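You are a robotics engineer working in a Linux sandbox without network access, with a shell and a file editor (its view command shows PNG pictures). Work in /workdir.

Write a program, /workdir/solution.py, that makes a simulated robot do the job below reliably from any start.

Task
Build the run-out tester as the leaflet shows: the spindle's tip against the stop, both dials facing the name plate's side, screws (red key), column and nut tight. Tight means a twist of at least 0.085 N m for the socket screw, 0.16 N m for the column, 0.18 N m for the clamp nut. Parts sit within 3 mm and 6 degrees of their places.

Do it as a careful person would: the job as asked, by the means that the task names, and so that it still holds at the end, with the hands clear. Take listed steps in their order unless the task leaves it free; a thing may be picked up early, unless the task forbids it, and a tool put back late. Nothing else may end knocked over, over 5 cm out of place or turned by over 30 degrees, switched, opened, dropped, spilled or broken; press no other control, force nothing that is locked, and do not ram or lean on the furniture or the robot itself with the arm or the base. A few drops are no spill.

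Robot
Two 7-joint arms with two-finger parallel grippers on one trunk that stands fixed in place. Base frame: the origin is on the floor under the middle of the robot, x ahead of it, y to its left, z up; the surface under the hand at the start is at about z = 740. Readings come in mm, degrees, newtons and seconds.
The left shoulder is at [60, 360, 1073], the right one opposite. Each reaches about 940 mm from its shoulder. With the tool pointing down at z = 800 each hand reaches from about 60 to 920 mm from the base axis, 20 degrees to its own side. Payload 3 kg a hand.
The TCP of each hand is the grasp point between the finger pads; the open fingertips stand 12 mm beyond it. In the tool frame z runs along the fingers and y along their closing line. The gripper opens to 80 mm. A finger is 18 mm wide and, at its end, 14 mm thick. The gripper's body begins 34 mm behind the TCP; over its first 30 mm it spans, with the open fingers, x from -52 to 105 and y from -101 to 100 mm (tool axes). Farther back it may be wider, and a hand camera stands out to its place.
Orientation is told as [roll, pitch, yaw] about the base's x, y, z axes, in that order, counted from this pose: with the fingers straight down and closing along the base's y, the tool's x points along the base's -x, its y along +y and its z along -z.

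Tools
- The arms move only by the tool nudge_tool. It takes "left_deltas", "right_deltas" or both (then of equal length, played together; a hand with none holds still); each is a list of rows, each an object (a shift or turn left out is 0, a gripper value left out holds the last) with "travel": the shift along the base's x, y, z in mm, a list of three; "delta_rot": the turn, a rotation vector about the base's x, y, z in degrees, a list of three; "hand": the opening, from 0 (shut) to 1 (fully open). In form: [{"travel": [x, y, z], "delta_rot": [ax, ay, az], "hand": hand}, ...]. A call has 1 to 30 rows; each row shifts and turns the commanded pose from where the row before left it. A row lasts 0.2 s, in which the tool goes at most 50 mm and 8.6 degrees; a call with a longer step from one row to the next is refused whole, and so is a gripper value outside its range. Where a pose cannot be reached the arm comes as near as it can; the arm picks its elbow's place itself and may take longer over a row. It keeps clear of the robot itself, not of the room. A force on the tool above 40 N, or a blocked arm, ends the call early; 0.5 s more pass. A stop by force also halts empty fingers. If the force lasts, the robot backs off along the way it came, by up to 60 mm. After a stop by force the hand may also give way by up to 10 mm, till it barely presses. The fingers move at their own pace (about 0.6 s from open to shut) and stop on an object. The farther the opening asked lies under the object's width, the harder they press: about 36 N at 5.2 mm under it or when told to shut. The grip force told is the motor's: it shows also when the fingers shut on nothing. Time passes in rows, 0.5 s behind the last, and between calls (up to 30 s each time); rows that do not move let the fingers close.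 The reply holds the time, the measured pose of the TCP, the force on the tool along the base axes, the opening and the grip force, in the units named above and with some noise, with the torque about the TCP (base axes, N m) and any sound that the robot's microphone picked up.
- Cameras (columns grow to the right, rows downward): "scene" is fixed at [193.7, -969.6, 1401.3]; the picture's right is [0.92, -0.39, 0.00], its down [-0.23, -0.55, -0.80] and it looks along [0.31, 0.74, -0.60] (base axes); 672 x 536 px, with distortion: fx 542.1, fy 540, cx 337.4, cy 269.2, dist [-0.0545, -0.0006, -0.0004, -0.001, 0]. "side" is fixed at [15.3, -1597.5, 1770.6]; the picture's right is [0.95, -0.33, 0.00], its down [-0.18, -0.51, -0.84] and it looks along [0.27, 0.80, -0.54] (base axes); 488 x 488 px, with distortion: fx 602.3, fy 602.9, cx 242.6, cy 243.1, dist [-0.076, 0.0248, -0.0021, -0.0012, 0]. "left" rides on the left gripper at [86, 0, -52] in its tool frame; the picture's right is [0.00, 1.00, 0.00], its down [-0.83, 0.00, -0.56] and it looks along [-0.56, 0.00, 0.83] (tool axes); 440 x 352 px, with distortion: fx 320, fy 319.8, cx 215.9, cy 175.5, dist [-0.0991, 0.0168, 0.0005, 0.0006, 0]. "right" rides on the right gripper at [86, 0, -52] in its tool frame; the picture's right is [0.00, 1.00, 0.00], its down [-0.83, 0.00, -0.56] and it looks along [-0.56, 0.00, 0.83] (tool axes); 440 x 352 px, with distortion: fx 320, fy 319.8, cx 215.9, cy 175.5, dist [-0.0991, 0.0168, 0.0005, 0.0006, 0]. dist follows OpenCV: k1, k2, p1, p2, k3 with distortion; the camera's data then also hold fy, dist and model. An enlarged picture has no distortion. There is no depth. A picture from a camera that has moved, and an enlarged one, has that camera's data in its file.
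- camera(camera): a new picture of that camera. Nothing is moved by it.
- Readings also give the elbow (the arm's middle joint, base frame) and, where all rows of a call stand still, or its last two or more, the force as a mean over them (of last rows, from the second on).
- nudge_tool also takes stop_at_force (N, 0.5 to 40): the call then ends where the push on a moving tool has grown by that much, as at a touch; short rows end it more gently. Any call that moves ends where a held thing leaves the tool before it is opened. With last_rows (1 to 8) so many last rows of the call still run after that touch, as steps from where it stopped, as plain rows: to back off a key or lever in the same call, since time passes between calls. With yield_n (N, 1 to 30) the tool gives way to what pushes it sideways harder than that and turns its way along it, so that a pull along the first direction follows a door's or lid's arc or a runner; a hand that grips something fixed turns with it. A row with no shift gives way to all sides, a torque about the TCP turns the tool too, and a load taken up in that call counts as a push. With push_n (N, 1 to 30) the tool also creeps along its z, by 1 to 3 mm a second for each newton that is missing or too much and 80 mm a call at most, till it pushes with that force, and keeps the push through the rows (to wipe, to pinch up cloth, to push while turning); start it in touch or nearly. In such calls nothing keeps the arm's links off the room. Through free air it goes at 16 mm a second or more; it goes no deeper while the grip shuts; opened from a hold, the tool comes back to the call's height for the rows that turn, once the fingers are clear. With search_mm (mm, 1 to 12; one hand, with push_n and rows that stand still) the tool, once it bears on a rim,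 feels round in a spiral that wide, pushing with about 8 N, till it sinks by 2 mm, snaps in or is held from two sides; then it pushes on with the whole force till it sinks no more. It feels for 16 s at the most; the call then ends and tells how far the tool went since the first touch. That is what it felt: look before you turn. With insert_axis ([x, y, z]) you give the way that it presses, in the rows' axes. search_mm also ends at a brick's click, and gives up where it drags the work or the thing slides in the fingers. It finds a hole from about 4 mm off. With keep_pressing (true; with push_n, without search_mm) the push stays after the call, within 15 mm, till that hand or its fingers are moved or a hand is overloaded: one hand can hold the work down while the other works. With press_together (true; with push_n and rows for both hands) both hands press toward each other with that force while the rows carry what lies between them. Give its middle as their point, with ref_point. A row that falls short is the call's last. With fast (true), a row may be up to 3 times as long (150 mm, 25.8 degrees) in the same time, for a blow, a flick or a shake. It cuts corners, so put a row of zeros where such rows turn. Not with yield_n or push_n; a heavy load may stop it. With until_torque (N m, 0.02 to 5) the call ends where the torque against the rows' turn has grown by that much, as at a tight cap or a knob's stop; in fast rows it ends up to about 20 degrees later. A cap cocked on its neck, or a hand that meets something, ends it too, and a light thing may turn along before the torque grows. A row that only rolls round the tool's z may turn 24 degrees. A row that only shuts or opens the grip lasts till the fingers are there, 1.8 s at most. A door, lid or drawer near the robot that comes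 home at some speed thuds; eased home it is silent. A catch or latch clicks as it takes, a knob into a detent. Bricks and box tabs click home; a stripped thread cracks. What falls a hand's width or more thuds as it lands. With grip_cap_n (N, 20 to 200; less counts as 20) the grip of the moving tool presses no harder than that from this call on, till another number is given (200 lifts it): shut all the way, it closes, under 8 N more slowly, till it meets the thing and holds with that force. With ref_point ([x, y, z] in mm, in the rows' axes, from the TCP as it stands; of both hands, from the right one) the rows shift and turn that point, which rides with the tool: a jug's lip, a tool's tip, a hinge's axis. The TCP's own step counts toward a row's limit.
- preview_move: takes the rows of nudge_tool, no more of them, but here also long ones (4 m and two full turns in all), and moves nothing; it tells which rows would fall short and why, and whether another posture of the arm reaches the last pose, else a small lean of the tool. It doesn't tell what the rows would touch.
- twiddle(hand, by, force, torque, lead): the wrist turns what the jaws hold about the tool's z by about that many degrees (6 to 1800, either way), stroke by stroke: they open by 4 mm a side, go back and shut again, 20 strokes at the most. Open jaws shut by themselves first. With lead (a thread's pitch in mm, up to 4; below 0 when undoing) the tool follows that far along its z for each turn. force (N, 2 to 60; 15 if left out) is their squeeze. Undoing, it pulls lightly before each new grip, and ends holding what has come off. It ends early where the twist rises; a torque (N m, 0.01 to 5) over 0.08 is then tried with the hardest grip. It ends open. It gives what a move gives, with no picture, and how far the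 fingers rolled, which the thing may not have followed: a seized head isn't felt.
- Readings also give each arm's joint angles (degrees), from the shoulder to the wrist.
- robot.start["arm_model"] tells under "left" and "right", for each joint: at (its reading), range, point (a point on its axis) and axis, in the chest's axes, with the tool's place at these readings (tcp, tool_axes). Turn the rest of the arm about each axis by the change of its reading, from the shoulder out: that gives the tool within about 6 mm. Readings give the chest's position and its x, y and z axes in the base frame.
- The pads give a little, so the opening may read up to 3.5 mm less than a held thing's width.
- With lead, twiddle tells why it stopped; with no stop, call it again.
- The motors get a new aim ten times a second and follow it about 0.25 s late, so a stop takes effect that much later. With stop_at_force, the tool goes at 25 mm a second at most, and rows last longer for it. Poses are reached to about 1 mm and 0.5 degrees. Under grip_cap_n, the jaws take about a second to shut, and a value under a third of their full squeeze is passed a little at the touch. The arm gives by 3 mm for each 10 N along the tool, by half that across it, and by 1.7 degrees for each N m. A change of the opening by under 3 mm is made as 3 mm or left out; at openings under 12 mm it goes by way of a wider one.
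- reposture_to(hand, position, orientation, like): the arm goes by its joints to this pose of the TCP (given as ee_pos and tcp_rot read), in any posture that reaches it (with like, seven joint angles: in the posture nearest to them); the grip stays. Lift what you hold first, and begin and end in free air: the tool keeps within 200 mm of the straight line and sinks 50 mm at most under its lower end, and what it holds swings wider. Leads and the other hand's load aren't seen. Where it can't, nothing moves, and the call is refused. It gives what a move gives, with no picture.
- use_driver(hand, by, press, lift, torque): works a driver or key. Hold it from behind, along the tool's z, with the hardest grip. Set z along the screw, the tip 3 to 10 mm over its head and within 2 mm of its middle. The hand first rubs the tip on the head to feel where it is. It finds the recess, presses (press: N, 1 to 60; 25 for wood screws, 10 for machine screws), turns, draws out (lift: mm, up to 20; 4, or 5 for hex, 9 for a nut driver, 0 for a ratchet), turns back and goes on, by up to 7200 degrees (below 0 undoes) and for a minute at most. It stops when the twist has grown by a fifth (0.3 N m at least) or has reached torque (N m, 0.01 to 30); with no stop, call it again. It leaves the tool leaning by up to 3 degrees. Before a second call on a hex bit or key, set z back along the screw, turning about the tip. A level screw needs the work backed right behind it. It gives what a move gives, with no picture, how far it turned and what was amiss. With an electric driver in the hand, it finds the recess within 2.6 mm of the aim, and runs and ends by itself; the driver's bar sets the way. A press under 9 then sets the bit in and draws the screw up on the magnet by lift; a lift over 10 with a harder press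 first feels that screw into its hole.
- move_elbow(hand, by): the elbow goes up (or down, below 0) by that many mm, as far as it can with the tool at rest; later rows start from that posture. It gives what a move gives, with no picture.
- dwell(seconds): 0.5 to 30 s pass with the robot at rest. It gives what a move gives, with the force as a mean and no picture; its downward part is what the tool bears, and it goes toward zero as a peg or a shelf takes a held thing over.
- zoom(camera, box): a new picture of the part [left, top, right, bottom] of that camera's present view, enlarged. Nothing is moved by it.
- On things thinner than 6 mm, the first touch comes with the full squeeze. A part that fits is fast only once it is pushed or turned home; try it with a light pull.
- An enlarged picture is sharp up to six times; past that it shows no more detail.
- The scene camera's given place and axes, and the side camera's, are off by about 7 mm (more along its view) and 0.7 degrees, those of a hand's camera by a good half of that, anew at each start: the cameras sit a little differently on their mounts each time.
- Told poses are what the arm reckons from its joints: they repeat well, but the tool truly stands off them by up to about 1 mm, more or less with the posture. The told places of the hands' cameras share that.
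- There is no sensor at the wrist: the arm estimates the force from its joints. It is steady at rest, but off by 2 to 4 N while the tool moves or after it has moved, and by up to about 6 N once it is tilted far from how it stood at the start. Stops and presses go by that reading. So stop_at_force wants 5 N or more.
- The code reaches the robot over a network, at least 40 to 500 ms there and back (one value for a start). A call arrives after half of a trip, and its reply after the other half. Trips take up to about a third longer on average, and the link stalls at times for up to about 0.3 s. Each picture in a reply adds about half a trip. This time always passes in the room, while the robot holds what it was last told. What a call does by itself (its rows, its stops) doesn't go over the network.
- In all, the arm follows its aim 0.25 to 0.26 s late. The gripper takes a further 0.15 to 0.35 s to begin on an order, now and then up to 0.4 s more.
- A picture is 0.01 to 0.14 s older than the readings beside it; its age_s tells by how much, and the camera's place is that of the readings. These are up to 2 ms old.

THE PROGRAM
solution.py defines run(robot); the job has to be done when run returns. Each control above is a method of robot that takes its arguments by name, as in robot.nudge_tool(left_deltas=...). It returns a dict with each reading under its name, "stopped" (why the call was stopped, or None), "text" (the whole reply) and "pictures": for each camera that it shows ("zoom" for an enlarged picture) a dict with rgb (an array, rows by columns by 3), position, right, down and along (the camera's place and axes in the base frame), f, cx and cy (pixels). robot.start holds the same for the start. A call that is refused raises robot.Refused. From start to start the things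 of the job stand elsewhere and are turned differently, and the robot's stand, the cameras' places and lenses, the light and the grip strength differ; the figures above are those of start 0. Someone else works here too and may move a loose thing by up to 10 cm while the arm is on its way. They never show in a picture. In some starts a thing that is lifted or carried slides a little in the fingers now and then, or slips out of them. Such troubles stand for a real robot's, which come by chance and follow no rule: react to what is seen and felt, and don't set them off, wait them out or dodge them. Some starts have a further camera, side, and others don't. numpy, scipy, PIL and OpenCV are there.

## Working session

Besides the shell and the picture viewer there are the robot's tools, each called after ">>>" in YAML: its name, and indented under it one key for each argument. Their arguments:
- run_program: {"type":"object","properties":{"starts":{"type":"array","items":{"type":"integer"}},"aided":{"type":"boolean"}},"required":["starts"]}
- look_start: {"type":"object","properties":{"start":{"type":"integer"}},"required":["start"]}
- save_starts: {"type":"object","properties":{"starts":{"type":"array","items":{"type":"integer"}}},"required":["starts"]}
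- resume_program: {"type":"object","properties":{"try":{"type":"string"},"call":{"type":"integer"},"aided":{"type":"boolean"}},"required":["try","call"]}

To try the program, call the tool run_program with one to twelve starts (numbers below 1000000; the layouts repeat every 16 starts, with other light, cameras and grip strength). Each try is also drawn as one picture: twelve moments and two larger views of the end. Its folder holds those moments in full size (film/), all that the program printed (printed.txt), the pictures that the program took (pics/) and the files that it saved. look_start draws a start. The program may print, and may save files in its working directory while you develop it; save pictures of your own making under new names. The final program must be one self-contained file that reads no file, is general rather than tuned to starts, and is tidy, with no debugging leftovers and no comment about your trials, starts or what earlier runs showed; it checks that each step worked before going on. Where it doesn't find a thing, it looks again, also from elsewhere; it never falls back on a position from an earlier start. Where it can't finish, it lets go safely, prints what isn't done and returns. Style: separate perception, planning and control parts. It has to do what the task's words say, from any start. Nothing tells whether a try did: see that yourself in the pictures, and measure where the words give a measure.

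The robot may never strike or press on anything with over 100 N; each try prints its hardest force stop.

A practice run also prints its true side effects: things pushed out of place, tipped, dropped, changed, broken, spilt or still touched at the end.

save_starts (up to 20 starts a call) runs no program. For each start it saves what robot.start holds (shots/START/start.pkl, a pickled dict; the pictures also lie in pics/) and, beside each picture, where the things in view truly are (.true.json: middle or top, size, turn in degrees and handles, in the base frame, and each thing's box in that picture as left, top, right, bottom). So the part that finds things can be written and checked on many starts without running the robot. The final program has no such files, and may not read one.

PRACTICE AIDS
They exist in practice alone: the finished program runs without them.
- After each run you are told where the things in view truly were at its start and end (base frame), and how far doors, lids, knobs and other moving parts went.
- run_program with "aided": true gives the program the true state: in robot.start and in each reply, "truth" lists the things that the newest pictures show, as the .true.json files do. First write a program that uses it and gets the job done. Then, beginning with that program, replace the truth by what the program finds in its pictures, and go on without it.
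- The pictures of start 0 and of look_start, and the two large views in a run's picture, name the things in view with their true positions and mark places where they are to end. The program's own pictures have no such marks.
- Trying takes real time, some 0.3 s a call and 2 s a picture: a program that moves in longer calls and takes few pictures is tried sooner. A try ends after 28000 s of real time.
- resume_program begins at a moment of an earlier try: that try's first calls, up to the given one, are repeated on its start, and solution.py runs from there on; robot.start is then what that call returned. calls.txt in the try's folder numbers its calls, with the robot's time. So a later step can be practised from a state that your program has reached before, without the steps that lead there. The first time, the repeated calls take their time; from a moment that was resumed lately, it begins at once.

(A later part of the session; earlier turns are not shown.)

```bash
cd /workdir && cat src/85_handling.py src/88_fitting.py src/89_tightening.py src/90_task.py
```

```text
# ======================================================================================
# Control: taking parts, passing them from hand to hand, and laying them down
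# ======================================================================================

FROM_THE_OPEN = 9.0     # about what a plan costs at most for a part that lies in the open


class Handler:
    def __init__(self, rig, world, mover, eyes):
        self.rig, self.world, self.mover, self.eyes = rig, world, mover, eyes
        self.planner = Planner(world, rig.arms)
        self.shunned = []

    def fetch(self, part, goals, rise, coaxial=False):
        """Gets a part into a hand that can put it at one of the goals, and returns that hand's arm."""
        for arm in self.rig.arms:
            if arm.load is part:
                if (arm.grasp.coaxial or not coaxial) and self.planner.put(arm, goals, rise):
                    return arm
                plan = self.planner.pass_on(arm, goals, rise, coaxial)
                if plan:
                    return self.hand_over(part, plan)
            if arm.load:
                self.put_down(arm)
        plan = self.uncover(part, goals, rise, coaxial)
        self.pick(part, plan.take)
        return self.hand_over(part, plan) if plan.give else plan.take.arm

    def uncover(self, part, goals, rise, coaxial):
        """Finds a part and moves what is in the way, or the part itself, till there is a good plan for it."""
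        moved = []
        while len(moved) < 5:
            self.eyes.locate(part)
            others = [other for other in self.world.loose() if other.T is not None and other not in moved + [part]
                      and other.kind is not KEY]
            on_top = lying_on(part, others)
            if on_top:
                moved.append(on_top[0])
                self.eyes.locate(on_top[0])
                self.lay_aside(on_top[0])
                continue
            plan = self.planner.plan(part, goals, rise, coaxial, self.shunned)
            if plan and (plan.cost < FROM_THE_OPEN + 2 or part in moved):
                return plan
            limit = plan.cost - FROM_THE_OPEN if plan else np.inf
            neighbours = [] if plan else [other for other in sorted(others, key=part.distance_to) if part.distance_to(other) < 40]
            nuisance = next((each for each in [part] + neighbours if moved.count(each) < 2 and self.lay_aside(each, limit)), None)
            if nuisance:
                moved.append(nuisance)
            elif plan:
                return plan
            else:
                break
        raise Failure(f"no grasp of the {part.kind.name} was found")

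    def lay_aside(self, part, limit=np.inf):
        """Moves a part into the open; tells whether there was a way to that costs less than limit."""
        plan = self.planner.aside(part, self.shunned)
        if plan is None or plan.cost > limit:
            return False
        self.pick(part, plan.take)
        self.lay_down(plan.put)
        return True

    def pick(self, part, contact):
        arm = contact.arm
        self.mover.park(self.rig.other(arm))
        self.rig.grip(arm, contact.opening)
        self.mover.travel(arm, backed(contact.T, STAND_OFF), contact.posture, contact.T)
        before = part.T
        self.eyes.sight(arm, part)
        self.world.set_down(part)
        self.close_in(part, contact, shifted(contact.T, (part.T @ inverse(before) @ contact.T - contact.T)[:3, 3]))
        self.mover.rise(arm)
        self.check_hold(arm)
        if not contact.grasp.rough:
            self.eyes.in_hand(arm)

    def close_in(self, part, contact, T):
        """Goes straight in to the tool pose T and shuts the jaws on the part."""
        arm, width = contact.arm, contact.grasp.width
        self.mover.slide(arm, backed(T, 22))
        self.mover.slide(arm, shifted(T, (arm.aim[:3, 3] - arm.T[:3, 3]) * (1, 1, 0)), 4.0, 10.0)
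        if gap(arm.T, T)[0] < 3:
            self.rig.grip(arm, 0)
            if (2 if contact.grasp.rough else width - 3.8) < arm.width < width + 2.5:
                missed = apply(inverse(arm.T), T[:3, 3]) * (1, 0, 1)
                arm.pinch = arm.width if contact.grasp.rough else width
                return arm.holds(part, arm.T @ pose(missed) @ inverse(contact.grasp.T))
            self.rig.grip(arm, contact.opening)
        self.shunned.append((arm, contact.T))
        self.mover.slide(arm, backed(arm.aim, STAND_OFF))
        raise Failure(f"the {part.kind.name} was missed")

    def check_hold(self, arm):
        """Raises Failure, and notes where to look for the part, if the hand has lost it."""
        part = arm.load
        if arm.width < max(min(arm.pinch - 4.5, 0.5 * arm.pinch), 1.5):
            arm.holds(None)
            part.T = shifted(part.T, (BOARD_Z + 8 - part.centre[2]) * Z)
            raise Failure(f"the {part.kind.name} has slipped out")

    def hand_over(self, part, plan):
        giver, taker = plan.give.arm, plan.receive.arm
        self.mover.park(taker)
        self.rig.grip(taker, plan.receive.opening)
        self.mover.travel(giver, plan.give.T, plan.give.posture)
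        self.check_hold(giver)
        self.eyes.in_hand(giver)
        target = lambda: part.T @ inverse(plan.give.part_pose) @ plan.receive.T
        if self.mover.room(taker, part).around(hand_shape(plan.receive.opening), target(), 2) < 0.5:
            raise Failure(f"the {part.kind.name} has slid in the fingers")
        self.mover.travel(taker, backed(target(), STAND_OFF), plan.receive.posture, target())
        self.check_hold(giver)
        self.eyes.sight(taker, part)
        giver.holds(part, part.T)
        self.close_in(part, plan.receive, target())
        self.let_go(giver, plan.give.opening)
        self.mover.park(giver)
        self.check_hold(taker)
        self.eyes.in_hand(taker)
        return taker

    def let_go(self, arm, opening):
        self.rig.grip(arm, opening)
        arm.holds(None)
        self.mover.slide(arm, backed(arm.aim, 15), 5.0)
        self.mover.slide(arm, backed(arm.aim, STAND_OFF - 15))

    def lay_down(self, contact):
        arm = contact.arm
        self.mover.travel(arm, shifted(contact.T, 30 * Z), contact.posture, contact.T)
        self.mover.slide(arm, shifted(contact.T, 12 * Z))
        self.mover.slide(arm, shifted(contact.T, -0.5 * Z), 2.0, 6.0)
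        self.let_go(arm, contact.opening)

    def put_down(self, arm):
        """Lays what a hand holds in the open."""
        self.mover.park(self.rig.other(arm))
        contact = self.planner.put(arm, resting_places(self.world, arm.load), 20)
        if contact is None:
            raise Failure(f"no place was found for the {arm.load.kind.name}")
        self.lay_down(contact)
# ======================================================================================
# Control: putting parts in
# ======================================================================================

HOVER = 10.0        # how far a part hangs over the first touch while it is looked at


class Fitter:
    def __init__(self, rig, world, mover, eyes, handler):
        self.rig, self.world, self.mover, self.eyes, self.handler = rig, world, mover, eyes, handler

    def bring(self, part, fixture, goals, entry, mates=(), coaxial=False):
        """Brings a part over one of some poses in a fixture's frame; returns the contact that puts it there."""
        places = lambda: [fixture.T @ T for T in goals]
        for _ in range(4):
            arm = self.handler.fetch(part, places(), entry + HOVER, coaxial)
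            contact = self.handler.planner.put(arm, places(), entry + HOVER)
            if contact is None:
                continue
            self.mover.park(self.rig.other(arm))
            self.mover.travel(arm, shifted(contact.T, (entry + HOVER) * Z), contact.posture, contact.T)
            self.handler.check_hold(arm)
            G = self.eyes.line_up(arm, fixture, inverse(fixture.T) @ contact.part_pose, mates)
            if (np.array(gap(G @ inverse(arm.hold), contact.T)) < (4, 3)).all():
                return replace(contact, grasp=arm.grasp, part_pose=G)
        raise Failure(f"the {part.kind.name} could not be brought to its place")

    def put_in(self, part, seat):
        """Brings a part to its seat and lets it down; returns the contact by which it is still held."""
        mates = [other for other in self.world.built if other.kind in seat.mates]
        contact = self.bring(part, self.world.base, seat.poses(), seat.entry, mates, seat.by_hand)
        if part.kind is VEE:
            self.tip_in(contact)
        self.lower(contact, seat.entry)
        return contact

    def lower(self, contact, entry, slack=1.6):
        """Lets a part down to its place, feeling for the way in where it bears on a rim."""
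        arm, part = contact.arm, contact.arm.load
        left = lambda: arm.T[2, 3] - contact.T[2, 3]
        if left() > entry + 3:
            self.mover.settle(arm, shifted(contact.T, (entry + 3) * Z))
            self.mover.slide(arm, shifted(arm.aim, -(left() + 1) * Z), 2.0, 8.0)
        for _ in range(3):
            self.handler.check_hold(arm)
            before = left()
            if before < slack:
                return
            self.rig.play(arm, [arm.aim] * 3, push_n=12, search_mm=4, insert_axis=[0, 0, -1])
            if left() > before - 1:
                break
        if left() > slack:
            self.mover.slide(arm, shifted(arm.aim, (entry + HOVER - left()) * Z), 4.0)
            raise Failure(f"the {part.kind.name} did not go in")

    def tip_in(self, contact):
        """Sets a vee block into its pocket, which has no lead-in: one corner first, and that into the pocket's corner."""
        arm = contact.arm
        side = max((-1, 1), key=lambda sign: -(contact.part_pose[:3, 0] * sign) @ contact.T[:3, 2])
        corner = np.array([7.0 * side, 15, 0])

        def tool(tilt, inward):
            lean = turn(X, -tilt) @ turn(Y, side * tilt)
            lifted = pose(corner + (-side * inward, -inward, POCKET_DEPTH), lean) @ pose(-corner)
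            return contact.part_pose @ lifted @ contact.grasp.T

        stages = [tool(5, 1.5), tool(5, -1.8), tool(4, -0.6), tool(0, 0), tool(0, 0)]
        self.mover.slide(arm, shifted(stages[0], 7 * Z))
        self.mover.settle(arm, shifted(stages[0], 2 * Z))
        self.mover.slide(arm, shifted(arm.aim, -7 * Z), 1.5, 6.0)
        path = [pose(arm.aim[:3, 3] + (T - stages[0])[:3, 3], T[:3, :3] @ stages[0][:3, :3].T @ arm.aim[:3, :3])
                for A, B in zip(stages, stages[1:]) for T in glide(A, B, 0.6, 1.0)]
        self.rig.play(arm, path, push_n=9, insert_axis=[0, 0, -1])

    def release(self, contact):
        """Lets go of a part at its place and makes sure that it stays there."""
        arm, part = contact.arm, contact.arm.load
        self.handler.let_go(arm, contact.opening)
        if not self.eyes.finds_at(arm, part, contact.part_pose):
            raise Failure(f"the {part.kind.name} does not sit in its place")

    def stow(self, key):
        """Puts the key back into its block."""
        (kind, T), = HOLDERS[KEY]
        board = next(board for board in self.world.boards if board.kind is kind)
        contact = self.bring(key, board, [T], KEY_BLOCK_HEIGHT)
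        self.lower(contact, KEY_BLOCK_HEIGHT)
        self.release(contact)

    def push_home(self, seat):
        """Pushes the spindle along the vees with the shut fingers till its tip meets the stop."""
        base = self.world.base
        arm, posture, touch = self.handler.planner.pusher(seat)
        tool = lambda back, up=0: shifted(base.T @ shifted(touch, back * X), up * Z)
        self.mover.park(self.rig.other(arm))
        self.rig.grip(arm, 0)
        self.mover.travel(arm, tool(PUSH_RUN_UP, STAND_OFF), posture, tool(PUSH_RUN_UP))
        self.eyes.refit(base, [self.eyes.view(arm)])
        self.mover.slide(arm, tool(PUSH_RUN_UP, 15))
        self.mover.slide(arm, tool(PUSH_RUN_UP), 3.0, 8.0)
        short = lambda: (arm.T - tool(0))[:3, 3] @ base.T[:3, 0]
        for _ in range(3):
            if abs(arm.T[2, 3] - tool(0)[2, 3]) < 2 and short() > 0.3:
                self.mover.slide(arm, shifted(arm.aim, -(short() + 1.5) * base.T[:3, 0]), 0.5, 6.0)
        arrived = short() < 0.8
        self.mover.slide(arm, tool(5), 2.0)
        self.mover.slide(arm, tool(5, STAND_OFF))
        seat.part.T = base.T @ seat.T
        if not arrived:
            raise Failure("the spindle did not slide to the stop")
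# ======================================================================================
# Control: tightening
# ======================================================================================

SEATED = 1.5        # how far a threaded part may seem to stand above its seat and yet be down


class Tightener:
    def __init__(self, rig, world, mover, eyes, fitter):
        self.rig, self.world, self.mover, self.eyes, self.fitter = rig, world, mover, eyes, fitter
        self.planner = fitter.handler.planner

    def drive(self, seat, key):
        """Runs a socket screw down with the key and tightens it."""
        screw, base = seat.part, self.world.base
        for _ in range(8):
            if any(arm.load is key and not arm.grasp.coaxial for arm in self.rig.arms):
                self.fitter.stow(key)
            head = apply(inverse(base.T) @ screw.T, screw.shape.corners[:, 2].max() * Z)
            goals = [pose(head, turn(Z, yaw)) for yaw in range(0, 360, 30)]
            contact = self.fitter.bring(key, base, goals, 0, coaxial=True)
            arm = contact.arm
            self.mover.settle(arm, shifted(contact.T, 5 * Z))
            reply = self.rig.work("use_driver", arm, by=3600, press=10, lift=5, torque=3 * seat.thread.twist)
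            self.mover.slide(arm, backed(arm.aim, 16), 4.0)
            self.fitter.handler.check_hold(arm)
            if self.eyes.height_over(arm, seat) < SEATED and "twist" in (reply["stopped"] or ""):
                return
        raise Failure("a socket screw did not get tight")

    def start_thread(self, contact):
        """Turns a part that has just been set on its thread for as far as there is room, so that the thread takes."""
        arm, room = contact.arm, self.mover.room(contact.arm)
        about = arm.load.T[:3, 3]
        path = arc(arm.aim, about, -90, 6)
        path = list(itertools.takewhile(lambda T: room.around(hand_shape(contact.opening), T, 3) > 2, path))
        while path and arm.chain.trace(arm.joints, path) is None:
            path = path[:-2]
        if path:
            self.rig.play(arm, path, until_torque=0.25)

    def turn_down(self, seat):
        """Screws the column or the nut down between the fingers, stroke by stroke, and tightens it."""
        part, thread, base = seat.part, seat.thread, self.world.base
        arm, posture, start, span = self.planner.strokes(part, thread)
        self.mover.park(self.rig.other(arm))
        self.rig.grip(arm, thread.opening)
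        self.mover.travel(arm, backed(start, STAND_OFF), posture, start)
        left = self.eyes.height_over(arm, seat)
        start = pose(apply(part.T, thread.grip_height * Z), start[:3, :3])
        self.mover.slide(arm, backed(start, 8), 4.0, 10.0)
        self.mover.settle(arm, start)
        lowest = shifted(arm.aim, -left * Z)
        tight, spare = False, 900
        try:
            while not tight and spare > 0:
                turned, stopped = self.stroke(arm, shifted(lowest, left * Z), span, thread, 10, thread.twist)
                spare -= (span if stopped else turned) if left < SEATED or stopped else 0
                left = max(0.0, left - thread.pitch * turned / 360)
                if stopped:
                    for _ in range(2):
                        self.stroke(arm, shifted(lowest, left * Z), span, thread, thread.pace, 1.6 * thread.twist)
                    tight = self.stroke(arm, shifted(lowest, left * Z), 40, thread, 3, 1.1 * thread.twist)[1]
        finally:
            self.fitter.handler.let_go(arm, thread.opening)
        if self.eyes.height_over(arm, seat) > SEATED or not tight:
            raise Failure(f"the {part.kind.name} did not get tight")

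    def stroke(self, arm, start, span, thread, pace, twist):
        """Takes a new grip at a pose and turns clockwise, pace degrees a row, till the twist has grown by so much.

        The hand comes to the pose the same way round, so that the joints' friction does not count as twist.
        Returns how far it turned, and whether the twist stopped it."""
        before = arc(start, start[:3, 3], 4, 4)[-1]
        if self.rig.play(arm, glide(arm.aim, before, turn_step=20) + [start])["stopped"]:
            raise Failure("the hand met something while it took a new grip")
        self.rig.grip(arm, 0)
        if abs(arm.width - thread.width + 1) > 3:
            raise Failure("the fingers did not get their grip")
        reply = self.rig.play(arm, arc(arm.aim, arm.aim[:3, 3], -span, pace), until_torque=twist)
        turned = gap(start, arm.T)[1]
        self.rig.grip(arm, thread.opening)
        return turned, bool(reply["stopped"])
# ======================================================================================
# The job
# ======================================================================================

ATTEMPTS = 6        # at each step


class Job:
    """Works through the leaflet. What comes next follows from what is done, so a step that comes undone is repeated."""

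    def __init__(self, robot):
        self.rig, self.world = Rig(robot), World()
        self.mover = Mover(self.rig, self.world)
        self.eyes = Eyes(self.rig, self.world, self.mover)
        self.handler = Handler(self.rig, self.world, self.mover, self.eyes)
        self.fitter = Fitter(self.rig, self.world, self.mover, self.eyes, self.handler)
        self.tightener = Tightener(self.rig, self.world, self.mover, self.eyes, self.fitter)
        self.steps = leaflet_steps()
        self.surveyed = self.key_out = self.inspected = False
        self.tried = Counter()

    @property
    def key(self):
        return self.world.loose(KEY)[0]

    def open_steps(self):
        """What is still to do, in order: (words, action, its arguments)."""
        if not self.surveyed:
            yield "find the base and the parts", self.survey, ()
        for seats in self.steps:
            for seat in seats:
                if seat.part is None:
                    yield f"put in the {seat.kind.name}", self.put, (seat,)
            for seat in seats:
                if not seat.finished and (seat.thread or seat.kind is SPINDLE):
                    words = f"tighten the {seat.kind.name}" if seat.thread else "push the spindle against the stop"
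                    yield words, self.finish, (seat,)
            if seats[0].kind is SCREW and self.key_out:
                yield "put the key back", self.stow_key, ()
        if not self.inspected:
            yield "check the finished tester", self.inspect, ()

    def run(self):
        failures = Counter()
        for words, action, arguments in iter(lambda: next(self.open_steps(), None), None):
            try:
                action(*arguments)
            except Failure as failure:
                print(f"Could not {words}: {failure}.")
                failures[action, arguments] += 1
                if failures[action, arguments] >= ATTEMPTS:
                    break
                self.recover(failures[action, arguments])
        self.withdraw()
        undone = [words for words, _, _ in self.open_steps()]
        print("Not done: " + "; ".join(undone) + "." if undone else "The run-out tester is built.")

    # ---- the steps

    def survey(self):
        self.eyes.survey()
        self.surveyed = True

    def put(self, seat):
        held = [arm.load for arm in self.rig.arms]
        part = min(self.world.loose(seat.kind), key=lambda each: (each not in held, self.tried[each], each.T is None))
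        self.tried[part] += 1
        contact = self.fitter.put_in(part, seat)
        if seat.by_hand:
            self.tightener.start_thread(contact)
        self.fitter.release(contact)
        self.note(seat, part)

    def finish(self, seat):
        if seat.kind is SPINDLE:
            self.fitter.push_home(seat)
        elif seat.by_hand:
            self.tightener.turn_down(seat)
        else:
            self.key_out = True
            self.tightener.drive(seat, self.key)
        seat.finished = True

    def stow_key(self):
        self.fitter.stow(self.key)
        self.key_out = False

    def inspect(self):
        self.audit()
        self.inspected = len(list(self.open_steps())) == 1
        if not self.inspected:
            raise Failure("a part has left its place")

    def note(self, seat, part):
        """Notes which part, if any, is in a seat."""
        seat.part, seat.finished = part, False
        self.world.built = [seat.part for seats in self.steps for seat in seats if seat.part]

    # ---- when something has gone wrong

    def audit(self):
        """Looks whether the parts that are only put in are still in their seats."""
        seats = [seat for seats in self.steps for seat in seats if seat.part and not (seat.thread and seat.finished)]
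        for seat, there in zip(seats, self.eyes.inspect([seat.part for seat in seats])):
            if not there:
                self.note(seat, None)

    def recover(self, failures):
        """Gets the hands clear and the picture of the bench right again; the more failures, the more thoroughly."""
        for arm in self.rig.arms:
            with contextlib.suppress(Failure):
                if arm.load:
                    self.handler.check_hold(arm)
            with contextlib.suppress(Failure):
                self.mover.get_clear(arm)
        self.eyes.find_strays()
        for arm in self.rig.arms:
            with contextlib.suppress(Failure):
                if arm.load and failures % 2 == 0:
                    self.empty(arm)

    def empty(self, arm):
        if arm.load.kind is KEY:
            self.fitter.stow(arm.load)
        else:
            self.handler.put_down(arm)

    def withdraw(self):
        """Lays down what the hands still hold, and takes them up and away."""
        for arm in self.rig.arms:
            with contextlib.suppress(Failure):
                self.mover.get_clear(arm)
                if arm.load:
                    self.handler.check_hold(arm)
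                    self.empty(arm)
        for arm in self.rig.arms:
            with contextlib.suppress(Failure):
                self.mover.park(arm)


def run(robot):
    Job(robot).run()
```

```bash
cd /workdir && cat dev/debug.py dev/dry.py dev/mkworlds.py dev/rv.py dev/x_all.py dev/b.sh dev/lib.py
```

```text
# ---- development only
import pickle, time, traceback, resource
_KINDS={k.name:k for k in PARTS+(BASE,VEE_BOARD,GAUGE_BOARD,LEAFLET)}
_LOG=open('log.txt','w'); _N=[0]; _T=[0.0]; _VIEWS=[]
_W0=time.time(); LIMIT=2600
class Abort(BaseException): pass
def log(*a):
    print(f'[{_N[0]} t{_T[0]:.0f} c{time.process_time():.0f}]',*a,file=_LOG,flush=True)
def _fmt(T): return f'{T[:3,3].round(1).tolist()} z{T[:3,2].round(2).tolist()} yaw{heading(T[:3,0]):.0f}'
_call=Rig.call
def _logged_call(self,tool,**k):
    try: r=_call(self,tool,**k)
    except Failure as f:
        _N[0]+=1; log('REFUSED',f); raise
    _N[0]+=1; _T[0]=r.get('t',_T[0])
    if _T[0]>LIMIT: raise Abort
    txt=' | '.join(l for l in r['text'].split('\n') if l and not l.startswith(('left_','right_','chest','t:')) and 'joints allow' not in l).replace('the commanded pose now lies on the row\'s line, as far along as the tool got','').replace('the force on the tool changed by as much as was asked','FORCE').replace('the commanded pose is now the measured one','')
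    opts={a:b for a,b in k.items() if not a.endswith('deltas')}
    if tool in('camera','zoom') or 'every row is in reach' in txt: return r
    side=k.get('hand') or ('left' if 'left_deltas' in k else 'right'); a=self.arms[side=='right']
    if tool=='reposture_to': opts={}
    if 'until_torque' in k and 'crack' not in txt and 'sound' not in txt: return r
    if r.get('stopped') or set(opts)-{'stop_at_force'} or tool not in('nudge_tool','reposture_to') or txt or np.linalg.norm(a.force)>7:
        log('   ',tool,side[0],len(k.get(side+'_deltas',[])),opts,'F',a.force.round(1).tolist(),'Tz',a.torque[2],'w',a.width,'z',a.T[2,3].round(1),'yaw',round(heading(-a.T[:3,0])),'::',txt[:600])
    return r
Rig.call=_logged_call
def _things(w): return [(t.kind.name if t.kind.colour!=SOFT else t.shape.corners,t.T) for t in w.fixtures+w.parts]
_view=Eyes.view
def _logged_view(self,arm,points=None):
    v=_view(self,arm,points)
    pic=dict(rgb=cv2.imencode('.png',v.rgb)[1],position=v.told[:3,3],right=v.told[:3,0],down=v.told[:3,1],along=v.told[:3,2],f=v.f[0],fy=v.f[1],cx=v.c[0],cy=v.c[1],dist=v.dist)
    with open('views.pkl','ab') as f: pickle.dump(dict(n=_N[0],pic=pic,side=arm.side,place=arm.camera.place,mount=arm.camera.mount,bench=arm.camera.bench,hands=[(a.width,a.T) for a in self.rig.arms],things=_things(self.world),nb=len(self.world.boards)),f)
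    return v
Eyes.view=_logged_view
def _wrap(cls,name,after=None,before=None):
    f=getattr(cls,name)
    def g(self,*a,**k):
        if before: before(self,*a,**k)
        try: r=f(self,*a,**k)
        except Failure as e:
            log('  !',name,e); raise
        if after: after(self,r,*a,**k)
        return r
    setattr(cls,name,g)
_wrap(Eyes,'confirm',lambda s,r,part,point=None: log('confirm',part.kind.name,r,f'{part.score:.2f}',None if point is None else point.round(),part.T is not None and _fmt(pose(part.centre,part.T[:3,:3]))))
_wrap(Eyes,'find_base',lambda s,r,v: log('base',_fmt(s.world.base.T),[(t.kind.name,round(float(t.score),2),t.T[:2,3].round().tolist(),round(heading(t.T[:3,0]))) for t in s.world.boards+s.world.scenery]))
_wrap(Eyes,'survey',lambda s,r: log('survey',_fmt(s.world.base.T),[(p.kind.name[:6],round(float(p.score),2)) for p in s.world.parts],'MB',resource.getrusage(0).ru_maxrss//1000))
_wrap(Mover,'travel')
def save_state(job,tag):
    rig,world=job.rig,job.world
    log('=====',tag,f'{(time.time()-_W0)/60:.0f}min')
    idx=lambda p: None if p is None else world.parts.index(p)
    if not _B.get('saved'): pickle.dump({k:v for k,v in rig.robot.start.items()},open('start.pkl','wb')); _B['saved']=1
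    pickle.dump(dict(n=_N[0],things=_things(world),built=[idx(p) for p in world.built],scores=[t.score for t in world.fixtures],
        places=[a.camera.place for a in rig.arms],arms=[(a.camera.mount,a.camera.bench,idx(a.load),a.hold,a.aim,a.pinch) for a in rig.arms],
        seats=[(idx(s.part),s.finished) for ss in job.steps for s in ss],flags=(job.surveyed,job.key_out,job.inspected)),open(f'state_{_N[0]}.pkl','wb'))
def _thing(k,T): return Thing(_KINDS[k] if isinstance(k,str) else Kind('rag',Shape(8,SOFT).solid(k),SOFT),T)
def load_world(d):
    th=[_thing(*t) for t in d['things']]; w=World(); n=len(w.parts); nb=d.get('nb',2)
    w.base,w.boards,w.scenery,w.parts=th[0],th[1:1+nb],th[1+nb:-n],th[-n:]; w.built=[w.parts[i] for i in d.get('built',[])]
    return w
def load_job(robot,path):
    import os
    d=pickle.load(open(path,'rb')); now=robot.start; _N[0]=d['n']
    class Proxy:
        start={**pickle.load(open(os.path.dirname(path)+'/start.pkl','rb')),**{k:v for k,v in now.items() if k not in('pictures','arm_model')}}
        def __getattr__(s,n): return getattr(robot,n)
    job=Job(Proxy()); rig=job.rig; w=job.world; vars(w).update(vars(load_world(d)))
    for t,sc in zip(w.fixtures,d['scores']): t.score=sc
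    for a,(m,b,l,h,aim,a.pinch),a.camera.place in zip(rig.arms,d['arms'],d['places']):
        a.camera.mount,a.camera.bench,a.load,a.hold,a.aim=m,b,None if l is None else w.parts[l],h,aim
    for s,(i,s.finished) in zip([s for ss in job.steps for s in ss],d['seats']): s.part=None if i is None else w.parts[i]
    job.surveyed,job.key_out,job.inspected=d['flags']
    return job
def _c(c): return f"{c.arm.side[0]} w{c.grasp.width:.0f} o{c.opening:.0f} lean{angle_between(c.T[:3,2],-Z):.0f} c{c.cost:.1f} G{c.grasp.T[:3,3].round().tolist()}"
def _pl(pl): return 'None' if pl is None else f'{pl.cost:.1f} {_c(pl.take)} | {_c(pl.put)}'+(f' | HO lean{angle_between(pl.give.T[:3,2],-Z):.0f} {pl.give.T[:3,3].round()}' if pl.give else '')
_wrap(Planner,'plan',lambda s,r,part,*a,**k: log('plan',part.kind.name,_pl(r)))
_wrap(Planner,'aside',lambda s,r,part,*a,**k: log('aside',part.kind.name,_pl(r)))
_B={}
_wrap(Eyes,'sight',lambda s,r,arm,part: log('sight',f'{part.score:.2f}',arm.T[:3,:3].T.dot(part.centre-apply(_B['T'],part.shape.centre)).round(1),np.round(unlike(part.kind,part.T,_B['T'])[1],1)),lambda s,arm,part:_B.update(T=part.T))
_wrap(Eyes,'in_hand',lambda s,r,arm,v=None: log('in_hand',f'{arm.load.score:.2f}',apply(arm.hold@inverse(_B['h']),0*Z).round(1).tolist(),rotvec(arm.hold[:3,:3]@_B['h'][:3,:3].T).round(1)),lambda s,arm,v=None:_B.update(h=arm.hold))
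_wrap(Eyes,'refit',lambda s,r,f,v: log('refit',f'{f.score:.2f}',(f.T-_B['b'])[:3,3].round(1),rotvec(f.T[:3,:3]@_B['b'][:3,:3].T).round(2)),lambda s,f,v:_B.update(b=f.T))
_wrap(Fitter,'lower',lambda s,r,c,*a,**k: log('lowered',(c.arm.T-c.T)[:3,3].round(1),rotvec(c.arm.T[:3,:3]@c.T[:3,:3].T).round(1),'F',c.arm.force.round(1)))
_wrap(Planner,'pass_on',lambda s,r,arm,*a,**k: log('pass_on',_pl(r)))
np.set_printoptions(suppress=True)
_wrap(Eyes,'offset',lambda s,r,th,v,p: th and log('offset',r.round(2)))
_wrap(Handler,'close_in',lambda s,r,part,c,T: log('gripped w',c.arm.width,'missed',apply(inverse(c.arm.T),T[:3,3]).round(1),'F',c.arm.force.round(1)))

_wrap(Eyes,'shows',lambda s,r,part,v: log('shows',part.kind.name,r,f'{part.score:.2f} rate {s.evidence(v,part).rate(part,True)[0]:.2f}'))
_wrap(Eyes,'height_over',lambda s,r,arm,seat: log('height',round(r,2),f'{seat.part.score:.2f}'))
_wrap(Eyes,'find_again',lambda s,r,f: log('find_again',f.kind.name,_fmt(f.T)))
_wrap(Planner,'strokes',lambda s,r,p,t: log('strokes',r[0].side,r[3]))
_wrap(Planner,'pusher',lambda s,r,seat: log('pusher',r[0].side,_fmt(r[2])))
_wrap(Tightener,'stroke',lambda s,r,arm,st,span,th,pace,tw: log('stroke',pace,round(tw,2),round(r[0]),r[1],'Tz',*_B['tz'][-2:],'F',_B['F'],'w',_B['w']))
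_play=Rig.play
def _p(s,arm,path,opening=None,**o):
    r=_play(s,arm,path,opening,**o); _B['tz']=_B.get('tz',[])[-3:]+[arm.torque[2]]
    if 'until_torque' in o: _B.update(F=arm.force.round().tolist(),w=arm.width)
    if opening==0: _B['ff']=r.get(arm.side+'_finger_force')
    return r
Rig.play=_p
for _n in ('survey','put','finish','stow_key','inspect'):
    _wrap(Job,_n,None,lambda s,*a,_n=_n: save_state(s,_n+' '+(a[0].kind.name if a else '')))
RESUME=None
def main(job): job.run()
def run(robot):
    job=load_job(robot,'/workdir/runs/'+RESUME) if RESUME else Job(robot)
    try: main(job)
    except Abort: print('ABORTED')
    except Exception: log(traceback.format_exc()); print('CRASH')
    log('end MB',resource.getrusage(0).ru_maxrss//1000,'grip',_B.get('ff'),'base',job.world.base.T is not None and _fmt(job.world.base.T))
"""Dry robot: kinematics only; perception is taken as right."""
import sys,time,types,os,traceback; sys.path.insert(0,'/workdir/dev'); from lib import *
S=load(); import sol; from sol import *
KINDS={k.name:k for k in PARTS+(BASE,VEE_BOARD,GAUGE_BOARD)}
VERB=int(os.environ.get('V',0))
class Dry:
    class Refused(Exception): pass
    def __init__(s,n):
        s.start=dict(survey(n)['start']); 
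        if 'pictures' not in s.start or 'left' not in s.start['pictures']: s.start['pictures']={}
        s.arms=None; s.t=0; s.calls=0; s.pics=0; s.repost=0; s.bad=[]
        for side in SIDES:
            T=pose(s.start[side+'_ee_pos'],DOWN); s.start['pictures'][side]=dict(position=apply(T,CAMERA_IN_TOOL[:3,3]))
        s.a={side:Arm(side,s.start) for side in SIDES}; s.meet=None
    def reply(s,stopped=None,text=''):
        r=dict(stopped=stopped,text=text,t=s.t); s.calls+=1
        for side,a in s.a.items():
            r.update({side+'_ee_pos':a.T[:3,3],side+'_tcp_rot':Rotation.from_matrix(a.T[:3,:3]@DOWN).as_euler('xyz',degrees=True),side+'_joint angles':a.joints,side+'_contact_force':[0,0,0],side+'_wrist_torque':[0,0,0],side+'_grip_width':a.width,side+'_mean force':[0,0,0]})
        return r
    def nudge_tool(s,ref_point=None,**k):
        side='left' if 'left_deltas' in k else 'right'; a=s.a[side]
        assert len(k[side+'_deltas'])<=30
        for row in k[side+'_deltas']:
            rv=np.array(row.get('delta_rot',[0,0,0.])); assert np.linalg.norm(row.get('travel',0))<=50.001 and (np.linalg.norm(rv)<=8.6 or np.linalg.norm(np.cross(rv,a.T[:3,2]))<.3 and np.linalg.norm(rv)<=24),row
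            a.T=pose(a.T[:3,3]+row.get('travel',0),Rotation.from_rotvec(rv,degrees=True).as_matrix()@a.T[:3,:3]); s.t+=.2
            (a.joints,),(left,)=a.chain.follow(a.joints[None],a.T,5)
            if left>3: s.bad.append(f'short {left:.0f}')
            if 'hand' in row: a.width=80*row['hand'] or s.meet or 0.
        s.t+=.8
        if 'until_torque' in k:
            s.free=getattr(s,'free',999)-sum(np.linalg.norm(r['delta_rot']) for r in k[side+'_deltas'])
            if s.free<0: s.free=0; return s.reply('torque')
        return s.reply()
    def use_driver(s,**k): s.t+=100; return s.reply('the twist has grown')
    def preview_move(s,**k): s.calls+=1; return dict(text='every row is in reach')
    def reposture_to(s,hand,position,orientation,like):
        a=s.a[hand]; p0=a.T[:3,3]; a.T=pose(position,Rotation.from_euler('xyz',orientation,degrees=True).as_matrix()@DOWN); q=a.chain.follow(np.array([like]),a.T,8)[0][0]; s.t+=.9+max(np.abs(q-a.joints).max()/40,np.linalg.norm(p0-position)/300); a.joints=q; s.repost+=1; return s.reply()
def world_of(n):
    th,mo=pickle.load(open(f'/workdir/data/fix{n}.pkl','rb')); th=[Thing(KINDS[k],T) for k,T in th]
    w=World(); w.base=th[0]; w.boards=th[1:3]; w.parts=th[3:]
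    for p in w.parts:
        if p.T is not None: w.set_down(p)
    return w
def _view(s,arm,points=None): s.rig.robot.pics+=1; return types.SimpleNamespace(eye=apply(arm.T,CAMERA_IN_TOOL[:3,3]))
def _confirm(s,part,point=None):
    arm=s.arm_for(part.centre); s.views_of(arm,apply(part.T,some(part.shape.spots[0],40)),210+.4*part.shape.radius,2,but=(part,)); s.world.set_down(part); return True
Eyes.view=_view; Eyes.confirm=_confirm; Eyes.sight=lambda s,a,p:None; Eyes.in_hand=lambda s,a,v=None:None; Eyes.refit=lambda s,f,v:None
Eyes.offset=lambda s,t,v,p:0
def _fa(s,a,p,T): p.T=T; return True
Eyes.finds_at=_fa
_ci=Handler.close_in
def ci(s,part,c,T): s.rig.robot.meet=c.grasp.width; return _ci(s,part,c,T)
Handler.close_in=ci
def d(c): return f"{c.arm.side[0]} w{c.grasp.width:.0f} o{c.opening:.0f} lean{angle_between(c.T[:3,2],-Z):.0f} c{c.cost:.1f}"
def pl(p): return 'None' if p is None else f"{p.cost:.1f} {d(p.take)} | {d(p.put)}"+(f" HO lean{angle_between(p.give.T[:3,2],-Z):.0f}" if p.give else '')
NOTES=[]
def wrap(cls,name,after):
    f=getattr(cls,name)
    def g(s,*a,**k):
        t=time.time(); r=f(s,*a,**k); after(r,time.time()-t,*a); return r
    setattr(cls,name,g)
wrap(Planner,'plan',lambda r,t,part,*a: (VERB or r is None or r.cost>float(os.environ.get('C',6))) and NOTES.append(f'plan {part.kind.name} tilt{angle_between(part.T[:3,2],Z):.0f} {t:.0f}s '+pl(r)))
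wrap(Planner,'aside',lambda r,t,part,*a: NOTES.append(f'aside {part.kind.name} {t:.0f}s '+pl(r)+(' rough' if r and r.take.grasp.rough else '')))
wrap(Planner,'pass_on',lambda r,t,*a: NOTES.append('pass_on '+pl(r)))

def _ho(s,arm,seat):
    h=seat.thread.length if not getattr(seat,'seen',0) and seat.by_hand else 0; seat.seen=1; seat.part.T=s.world.base.T@shifted(seat.T,h*Z); s.rig.robot.free=h/seat.thread.pitch*360; s.rig.robot.meet=seat.thread.width; return h
Eyes.height_over=_ho; Eyes.shows=lambda s,p,v:True
_ph=Fitter.push_home
def ph(s,seat): s.rig.robot.meet=0; return _ph(s,seat)
Fitter.push_home=ph
wrap(Planner,'strokes',lambda r,t,part,th: (VERB or r[3]<75) and NOTES.append(f'strokes {part.kind.name} {r[0].side} {r[3]} {t:.0f}s'))
def setup(n):
    robot=Dry(n); job=Job(robot); w=world_of(n); job.world.base,job.world.boards,job.world.parts=w.base,w.boards,w.parts; job.surveyed=True
    key=job.key; key.T=job.world.holders(KEY)[0]
    return robot,job
if __name__=='__main__':
  for n in map(int,sys.argv[1:]):
    robot,job=setup(n); t0=time.time(); print('== layout',n,flush=True); w=job.world; fails=Counter()
    for words,action,args in iter(lambda: next(job.open_steps(),None),None):
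        try:
            if words.startswith('put in') and all(p.T is None for p in w.loose(args[0].kind)): fails[action,args]=9; raise Failure('missing')
            action(*args)
        except Failure as e:
            NOTES.append(f'FAIL {words}: {e} @'+'>'.join(x.name for x in traceback.extract_tb(e.__traceback__)[2:] if x.name not in ('g','ci')))
            fails[action,args]+=1
            if fails[action,args]<3: job.recover(fails[action,args])
            else:
                for a in job.rig.arms: a.holds(None)
                if words.startswith('put in'): p=w.loose(args[0].kind)[0]; p.T=w.base.T@args[0].loose; job.note(args[0],p)
                elif args: args[0].finished=True
                else: job.key_out=False; job.key.T=w.holders(KEY)[0]; job.inspected|=words.startswith('check')
        for x in NOTES+robot.bad[:1]: print('  ',x,flush=True)
        NOTES.clear(); robot.bad.clear()
    job.withdraw()
    print(f'   sim {robot.t:.0f}s calls {robot.calls} pics {robot.pics} repost {robot.repost} cpu {time.time()-t0:.0f}',flush=True)
"""data/worldN.pkl = things of each layout (from surveyed states where there are some)"""
import sys; sys.path.insert(0,'/workdir/dev'); from rv import *; from truth import truth
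for n in range(16):
    fs=[f for k in range(n,400,16) for f in sorted(glob.glob(f'/workdir/runs/03[0-9]_start{k}/state_*.pkl'),key=lambda f:int(f.split('_')[-1][:-4]))[-1:] if 'x_all' in open(f.rsplit('/',1)[0]+'/solution.py').read() or 'located' in open(f.rsplit('/',1)[0]+'/log.txt').read()]
    T=truth(n)
    if fs: things=pickle.load(open(fs[0],'rb'))['things']
    else:
        th,mo=pickle.load(open(f'/workdir/data/fix{n}.pkl','rb')); sc=[]
        for x in T:
            if 'run-out tester leaflet' in x['name'] and not sc: sc.append(('leaflet',pose(np.array(x['centre'])-turn(Z,x['yaw'])@(0,95,133),turn(Z,x['yaw']))))
        things=th[:3]+sc+th[3:]
    pickle.dump(dict(things=things),open(f'/workdir/data/world{n}.pkl','wb'))
    w=world_of(dict(things=things)); print(n,bool(fs),[t.kind.name for t in w.scenery],[p.kind.name for p in w.parts if p.T is None],end='; ')
    if n in (0,2,4):
        for p in w.parts:
            if p.kind in (KEY,SPINDLE): print('\n  ',p.kind.name,p.centre.round(1),p.T[:3,2].round(3),[(x['centre'],x['tilt'],x['size']) for x in T if p.kind.name in x['name']])
"""Replay helpers for views.pkl of a run."""
import sys,time; sys.path.insert(0,'/workdir/dev'); from lib import *
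S=load(); from sol import *
KINDS={k.name:k for k in PARTS+(BASE,VEE_BOARD,GAUGE_BOARD,LEAFLET)}
def records(run):
    out=[]; f=open(glob.glob(f'/workdir/runs/{run}/views.pkl')[0],'rb')
    while True:
        try: out.append(pickle.load(f))
        except EOFError: return out
def _thing(k,T): return Thing(KINDS[k] if isinstance(k,str) else Kind('rag',Shape(8,SOFT).solid(k),SOFT),T)
def world_of(d):
    th=[_thing(*t) for t in d['things']]; w=World(); n=len(w.parts); nb=d.get('nb',2)
    w.base,w.boards,w.scenery,w.parts=th[0],th[1:1+nb],th[1+nb:-n],th[-n:]; w.built=[w.parts[i] for i in d.get('built',[])]
    return w
def view_of(d,cam=None):
    c=cam or Camera(d.get('place',CAMERA_IN_TOOL[:3,3]))
    if not cam: c.mount,c.bench=d['mount'],d['bench']
    v=View({**d['pic'],'rgb':cv2.imdecode(d['pic']['rgb'],1)},c,[Thing(hand_kind(round(w)),T) for w,T in d['hands'][::1 if d['side']=='left' else -1]]); v.n=d['n']; v.side=d['side']
    return v
def between(R,a,b): return [d for d in R if a<=d['n']<=b]
def evid(w,views,*but): return Evidence(views,[t for t in w.fixtures if t.kind.colour!=SOFT],w.known(*but))
def part(w,name,i=0): return [p for p in w.parts if p.kind.name.startswith(name)][i]
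if __name__=='__main__':
    ims=[]
    for spec in sys.argv[1:]:   # run:a:b[:name[:i]]
        run,a,b,*nm=spec.split(':'); 
        for d in between(records(run),int(a),int(b)):
            w=world_of(d); v=view_of(d); th=[t for t in w.things() if t.kind.colour!=SOFT]
            if nm and nm[0]=='raw': im=v.rgb.copy()
            else: im=draw(v,[part(w,nm[0],int(nm[1]) if nm[1:] else 0)] if nm else th,1,th)
            cv2.putText(im,f"{run[-2:]}:{d['n']}",(3,14),0,0.5,(255,255,0)); ims.append(im)
    grid(ims,min(3,len(ims)) if len(ims)!=4 else 2)
def main(job):
    job.survey(); save_state(job,'surveyed')
    for part in sorted(job.world.parts,key=lambda p:(p.T is None,HOME[p.kind].name)):
        try: job.eyes.locate(part)
        except Failure as f: print(f)
    save_state(job,'located')
LIMIT=700
#!/bin/bash
# b.sh [run/state_N.pkl] : dev build, optionally resuming
cd /workdir; if [ -n "$1" ]; then echo "RESUME='$1'" > /tmp/res.py; else echo > /tmp/res.py; fi; shift
python dev/build.py dev/debug.py /tmp/res.py "$@"
import sys, glob, pickle, json, numpy as np, cv2
def load(upto='99'):
    src=''.join(open(f).read()+'\n\n' for f in sorted(glob.glob('/workdir/src/*.py')) if f.split('/')[-1][:2]<=upto)
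    open('/tmp/_sol.py','w').write(src)
    g={'__name__':'sol'}
    import types; m=types.ModuleType('sol'); sys.modules['sol']=m
    exec(compile(src,'/tmp/_sol.py','exec'),m.__dict__)
    return m
def draw(view,things,k=2,others=(),crop=None,size=300):
    import sol
    im=view.rgb; off=np.zeros(2)
    if crop is not None:
        c=view.project(crop[0]); h=crop[1]*view.scale(crop[0]); k=size/(2*h); off=c-h
        im=cv2.warpAffine(im,np.array([[k,0,-k*off[0]],[0,k,-k*off[1]]]),(size,size),flags=cv2.INTER_CUBIC)
    else: im=cv2.resize(im,None,fx=k,fy=k,interpolation=cv2.INTER_CUBIC); off=np.array([.5/k-.5]*2)
    im=im.copy()
    cols=[(255,0,0),(0,255,0),(0,255,255),(255,0,255),(255,255,0)]
    for i,t in enumerate(things):
        if t.T is None: continue
        p,_=t.shape.outline(sol.apply(sol.inverse(t.T),view.eye)); p=sol.apply(t.T,p)
        for q in view.project(p[view.sees(p,[o for o in others if o is not t])]):
            q=(q-off)*k; cv2.circle(im,(int(q[0]*16),int(q[1]*16)),10,cols[i%5],-1,cv2.LINE_AA,4)
    return im
def grid(ims,cols,out='/tmp/m.png'):
    H=max(i.shape[0] for i in ims);W=max(i.shape[1] for i in ims)
    M=np.zeros((H*((len(ims)+cols-1)//cols),W*cols,3),np.uint8)
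    for k,i in enumerate(ims): M[H*(k//cols):H*(k//cols)+i.shape[0],W*(k%cols):W*(k%cols)+i.shape[1]]=i
    cv2.imwrite(out,M[:,:,::-1])
def survey(n):
    f=glob.glob(f'/workdir/runs/00[78]_start{16+n}/log.pkl')[0]
    return pickle.load(open(f,'rb'))
def truth(n):
    out=[]
    for f in sorted(glob.glob(f'/workdir/shots/{n%16}/pics/*.true.json')):
        for t in json.load(open(f))['things']:
            if not any(t['name']==o['name'] and t['centre']==o['centre'] for o in out): out.append(t)
    return out
```

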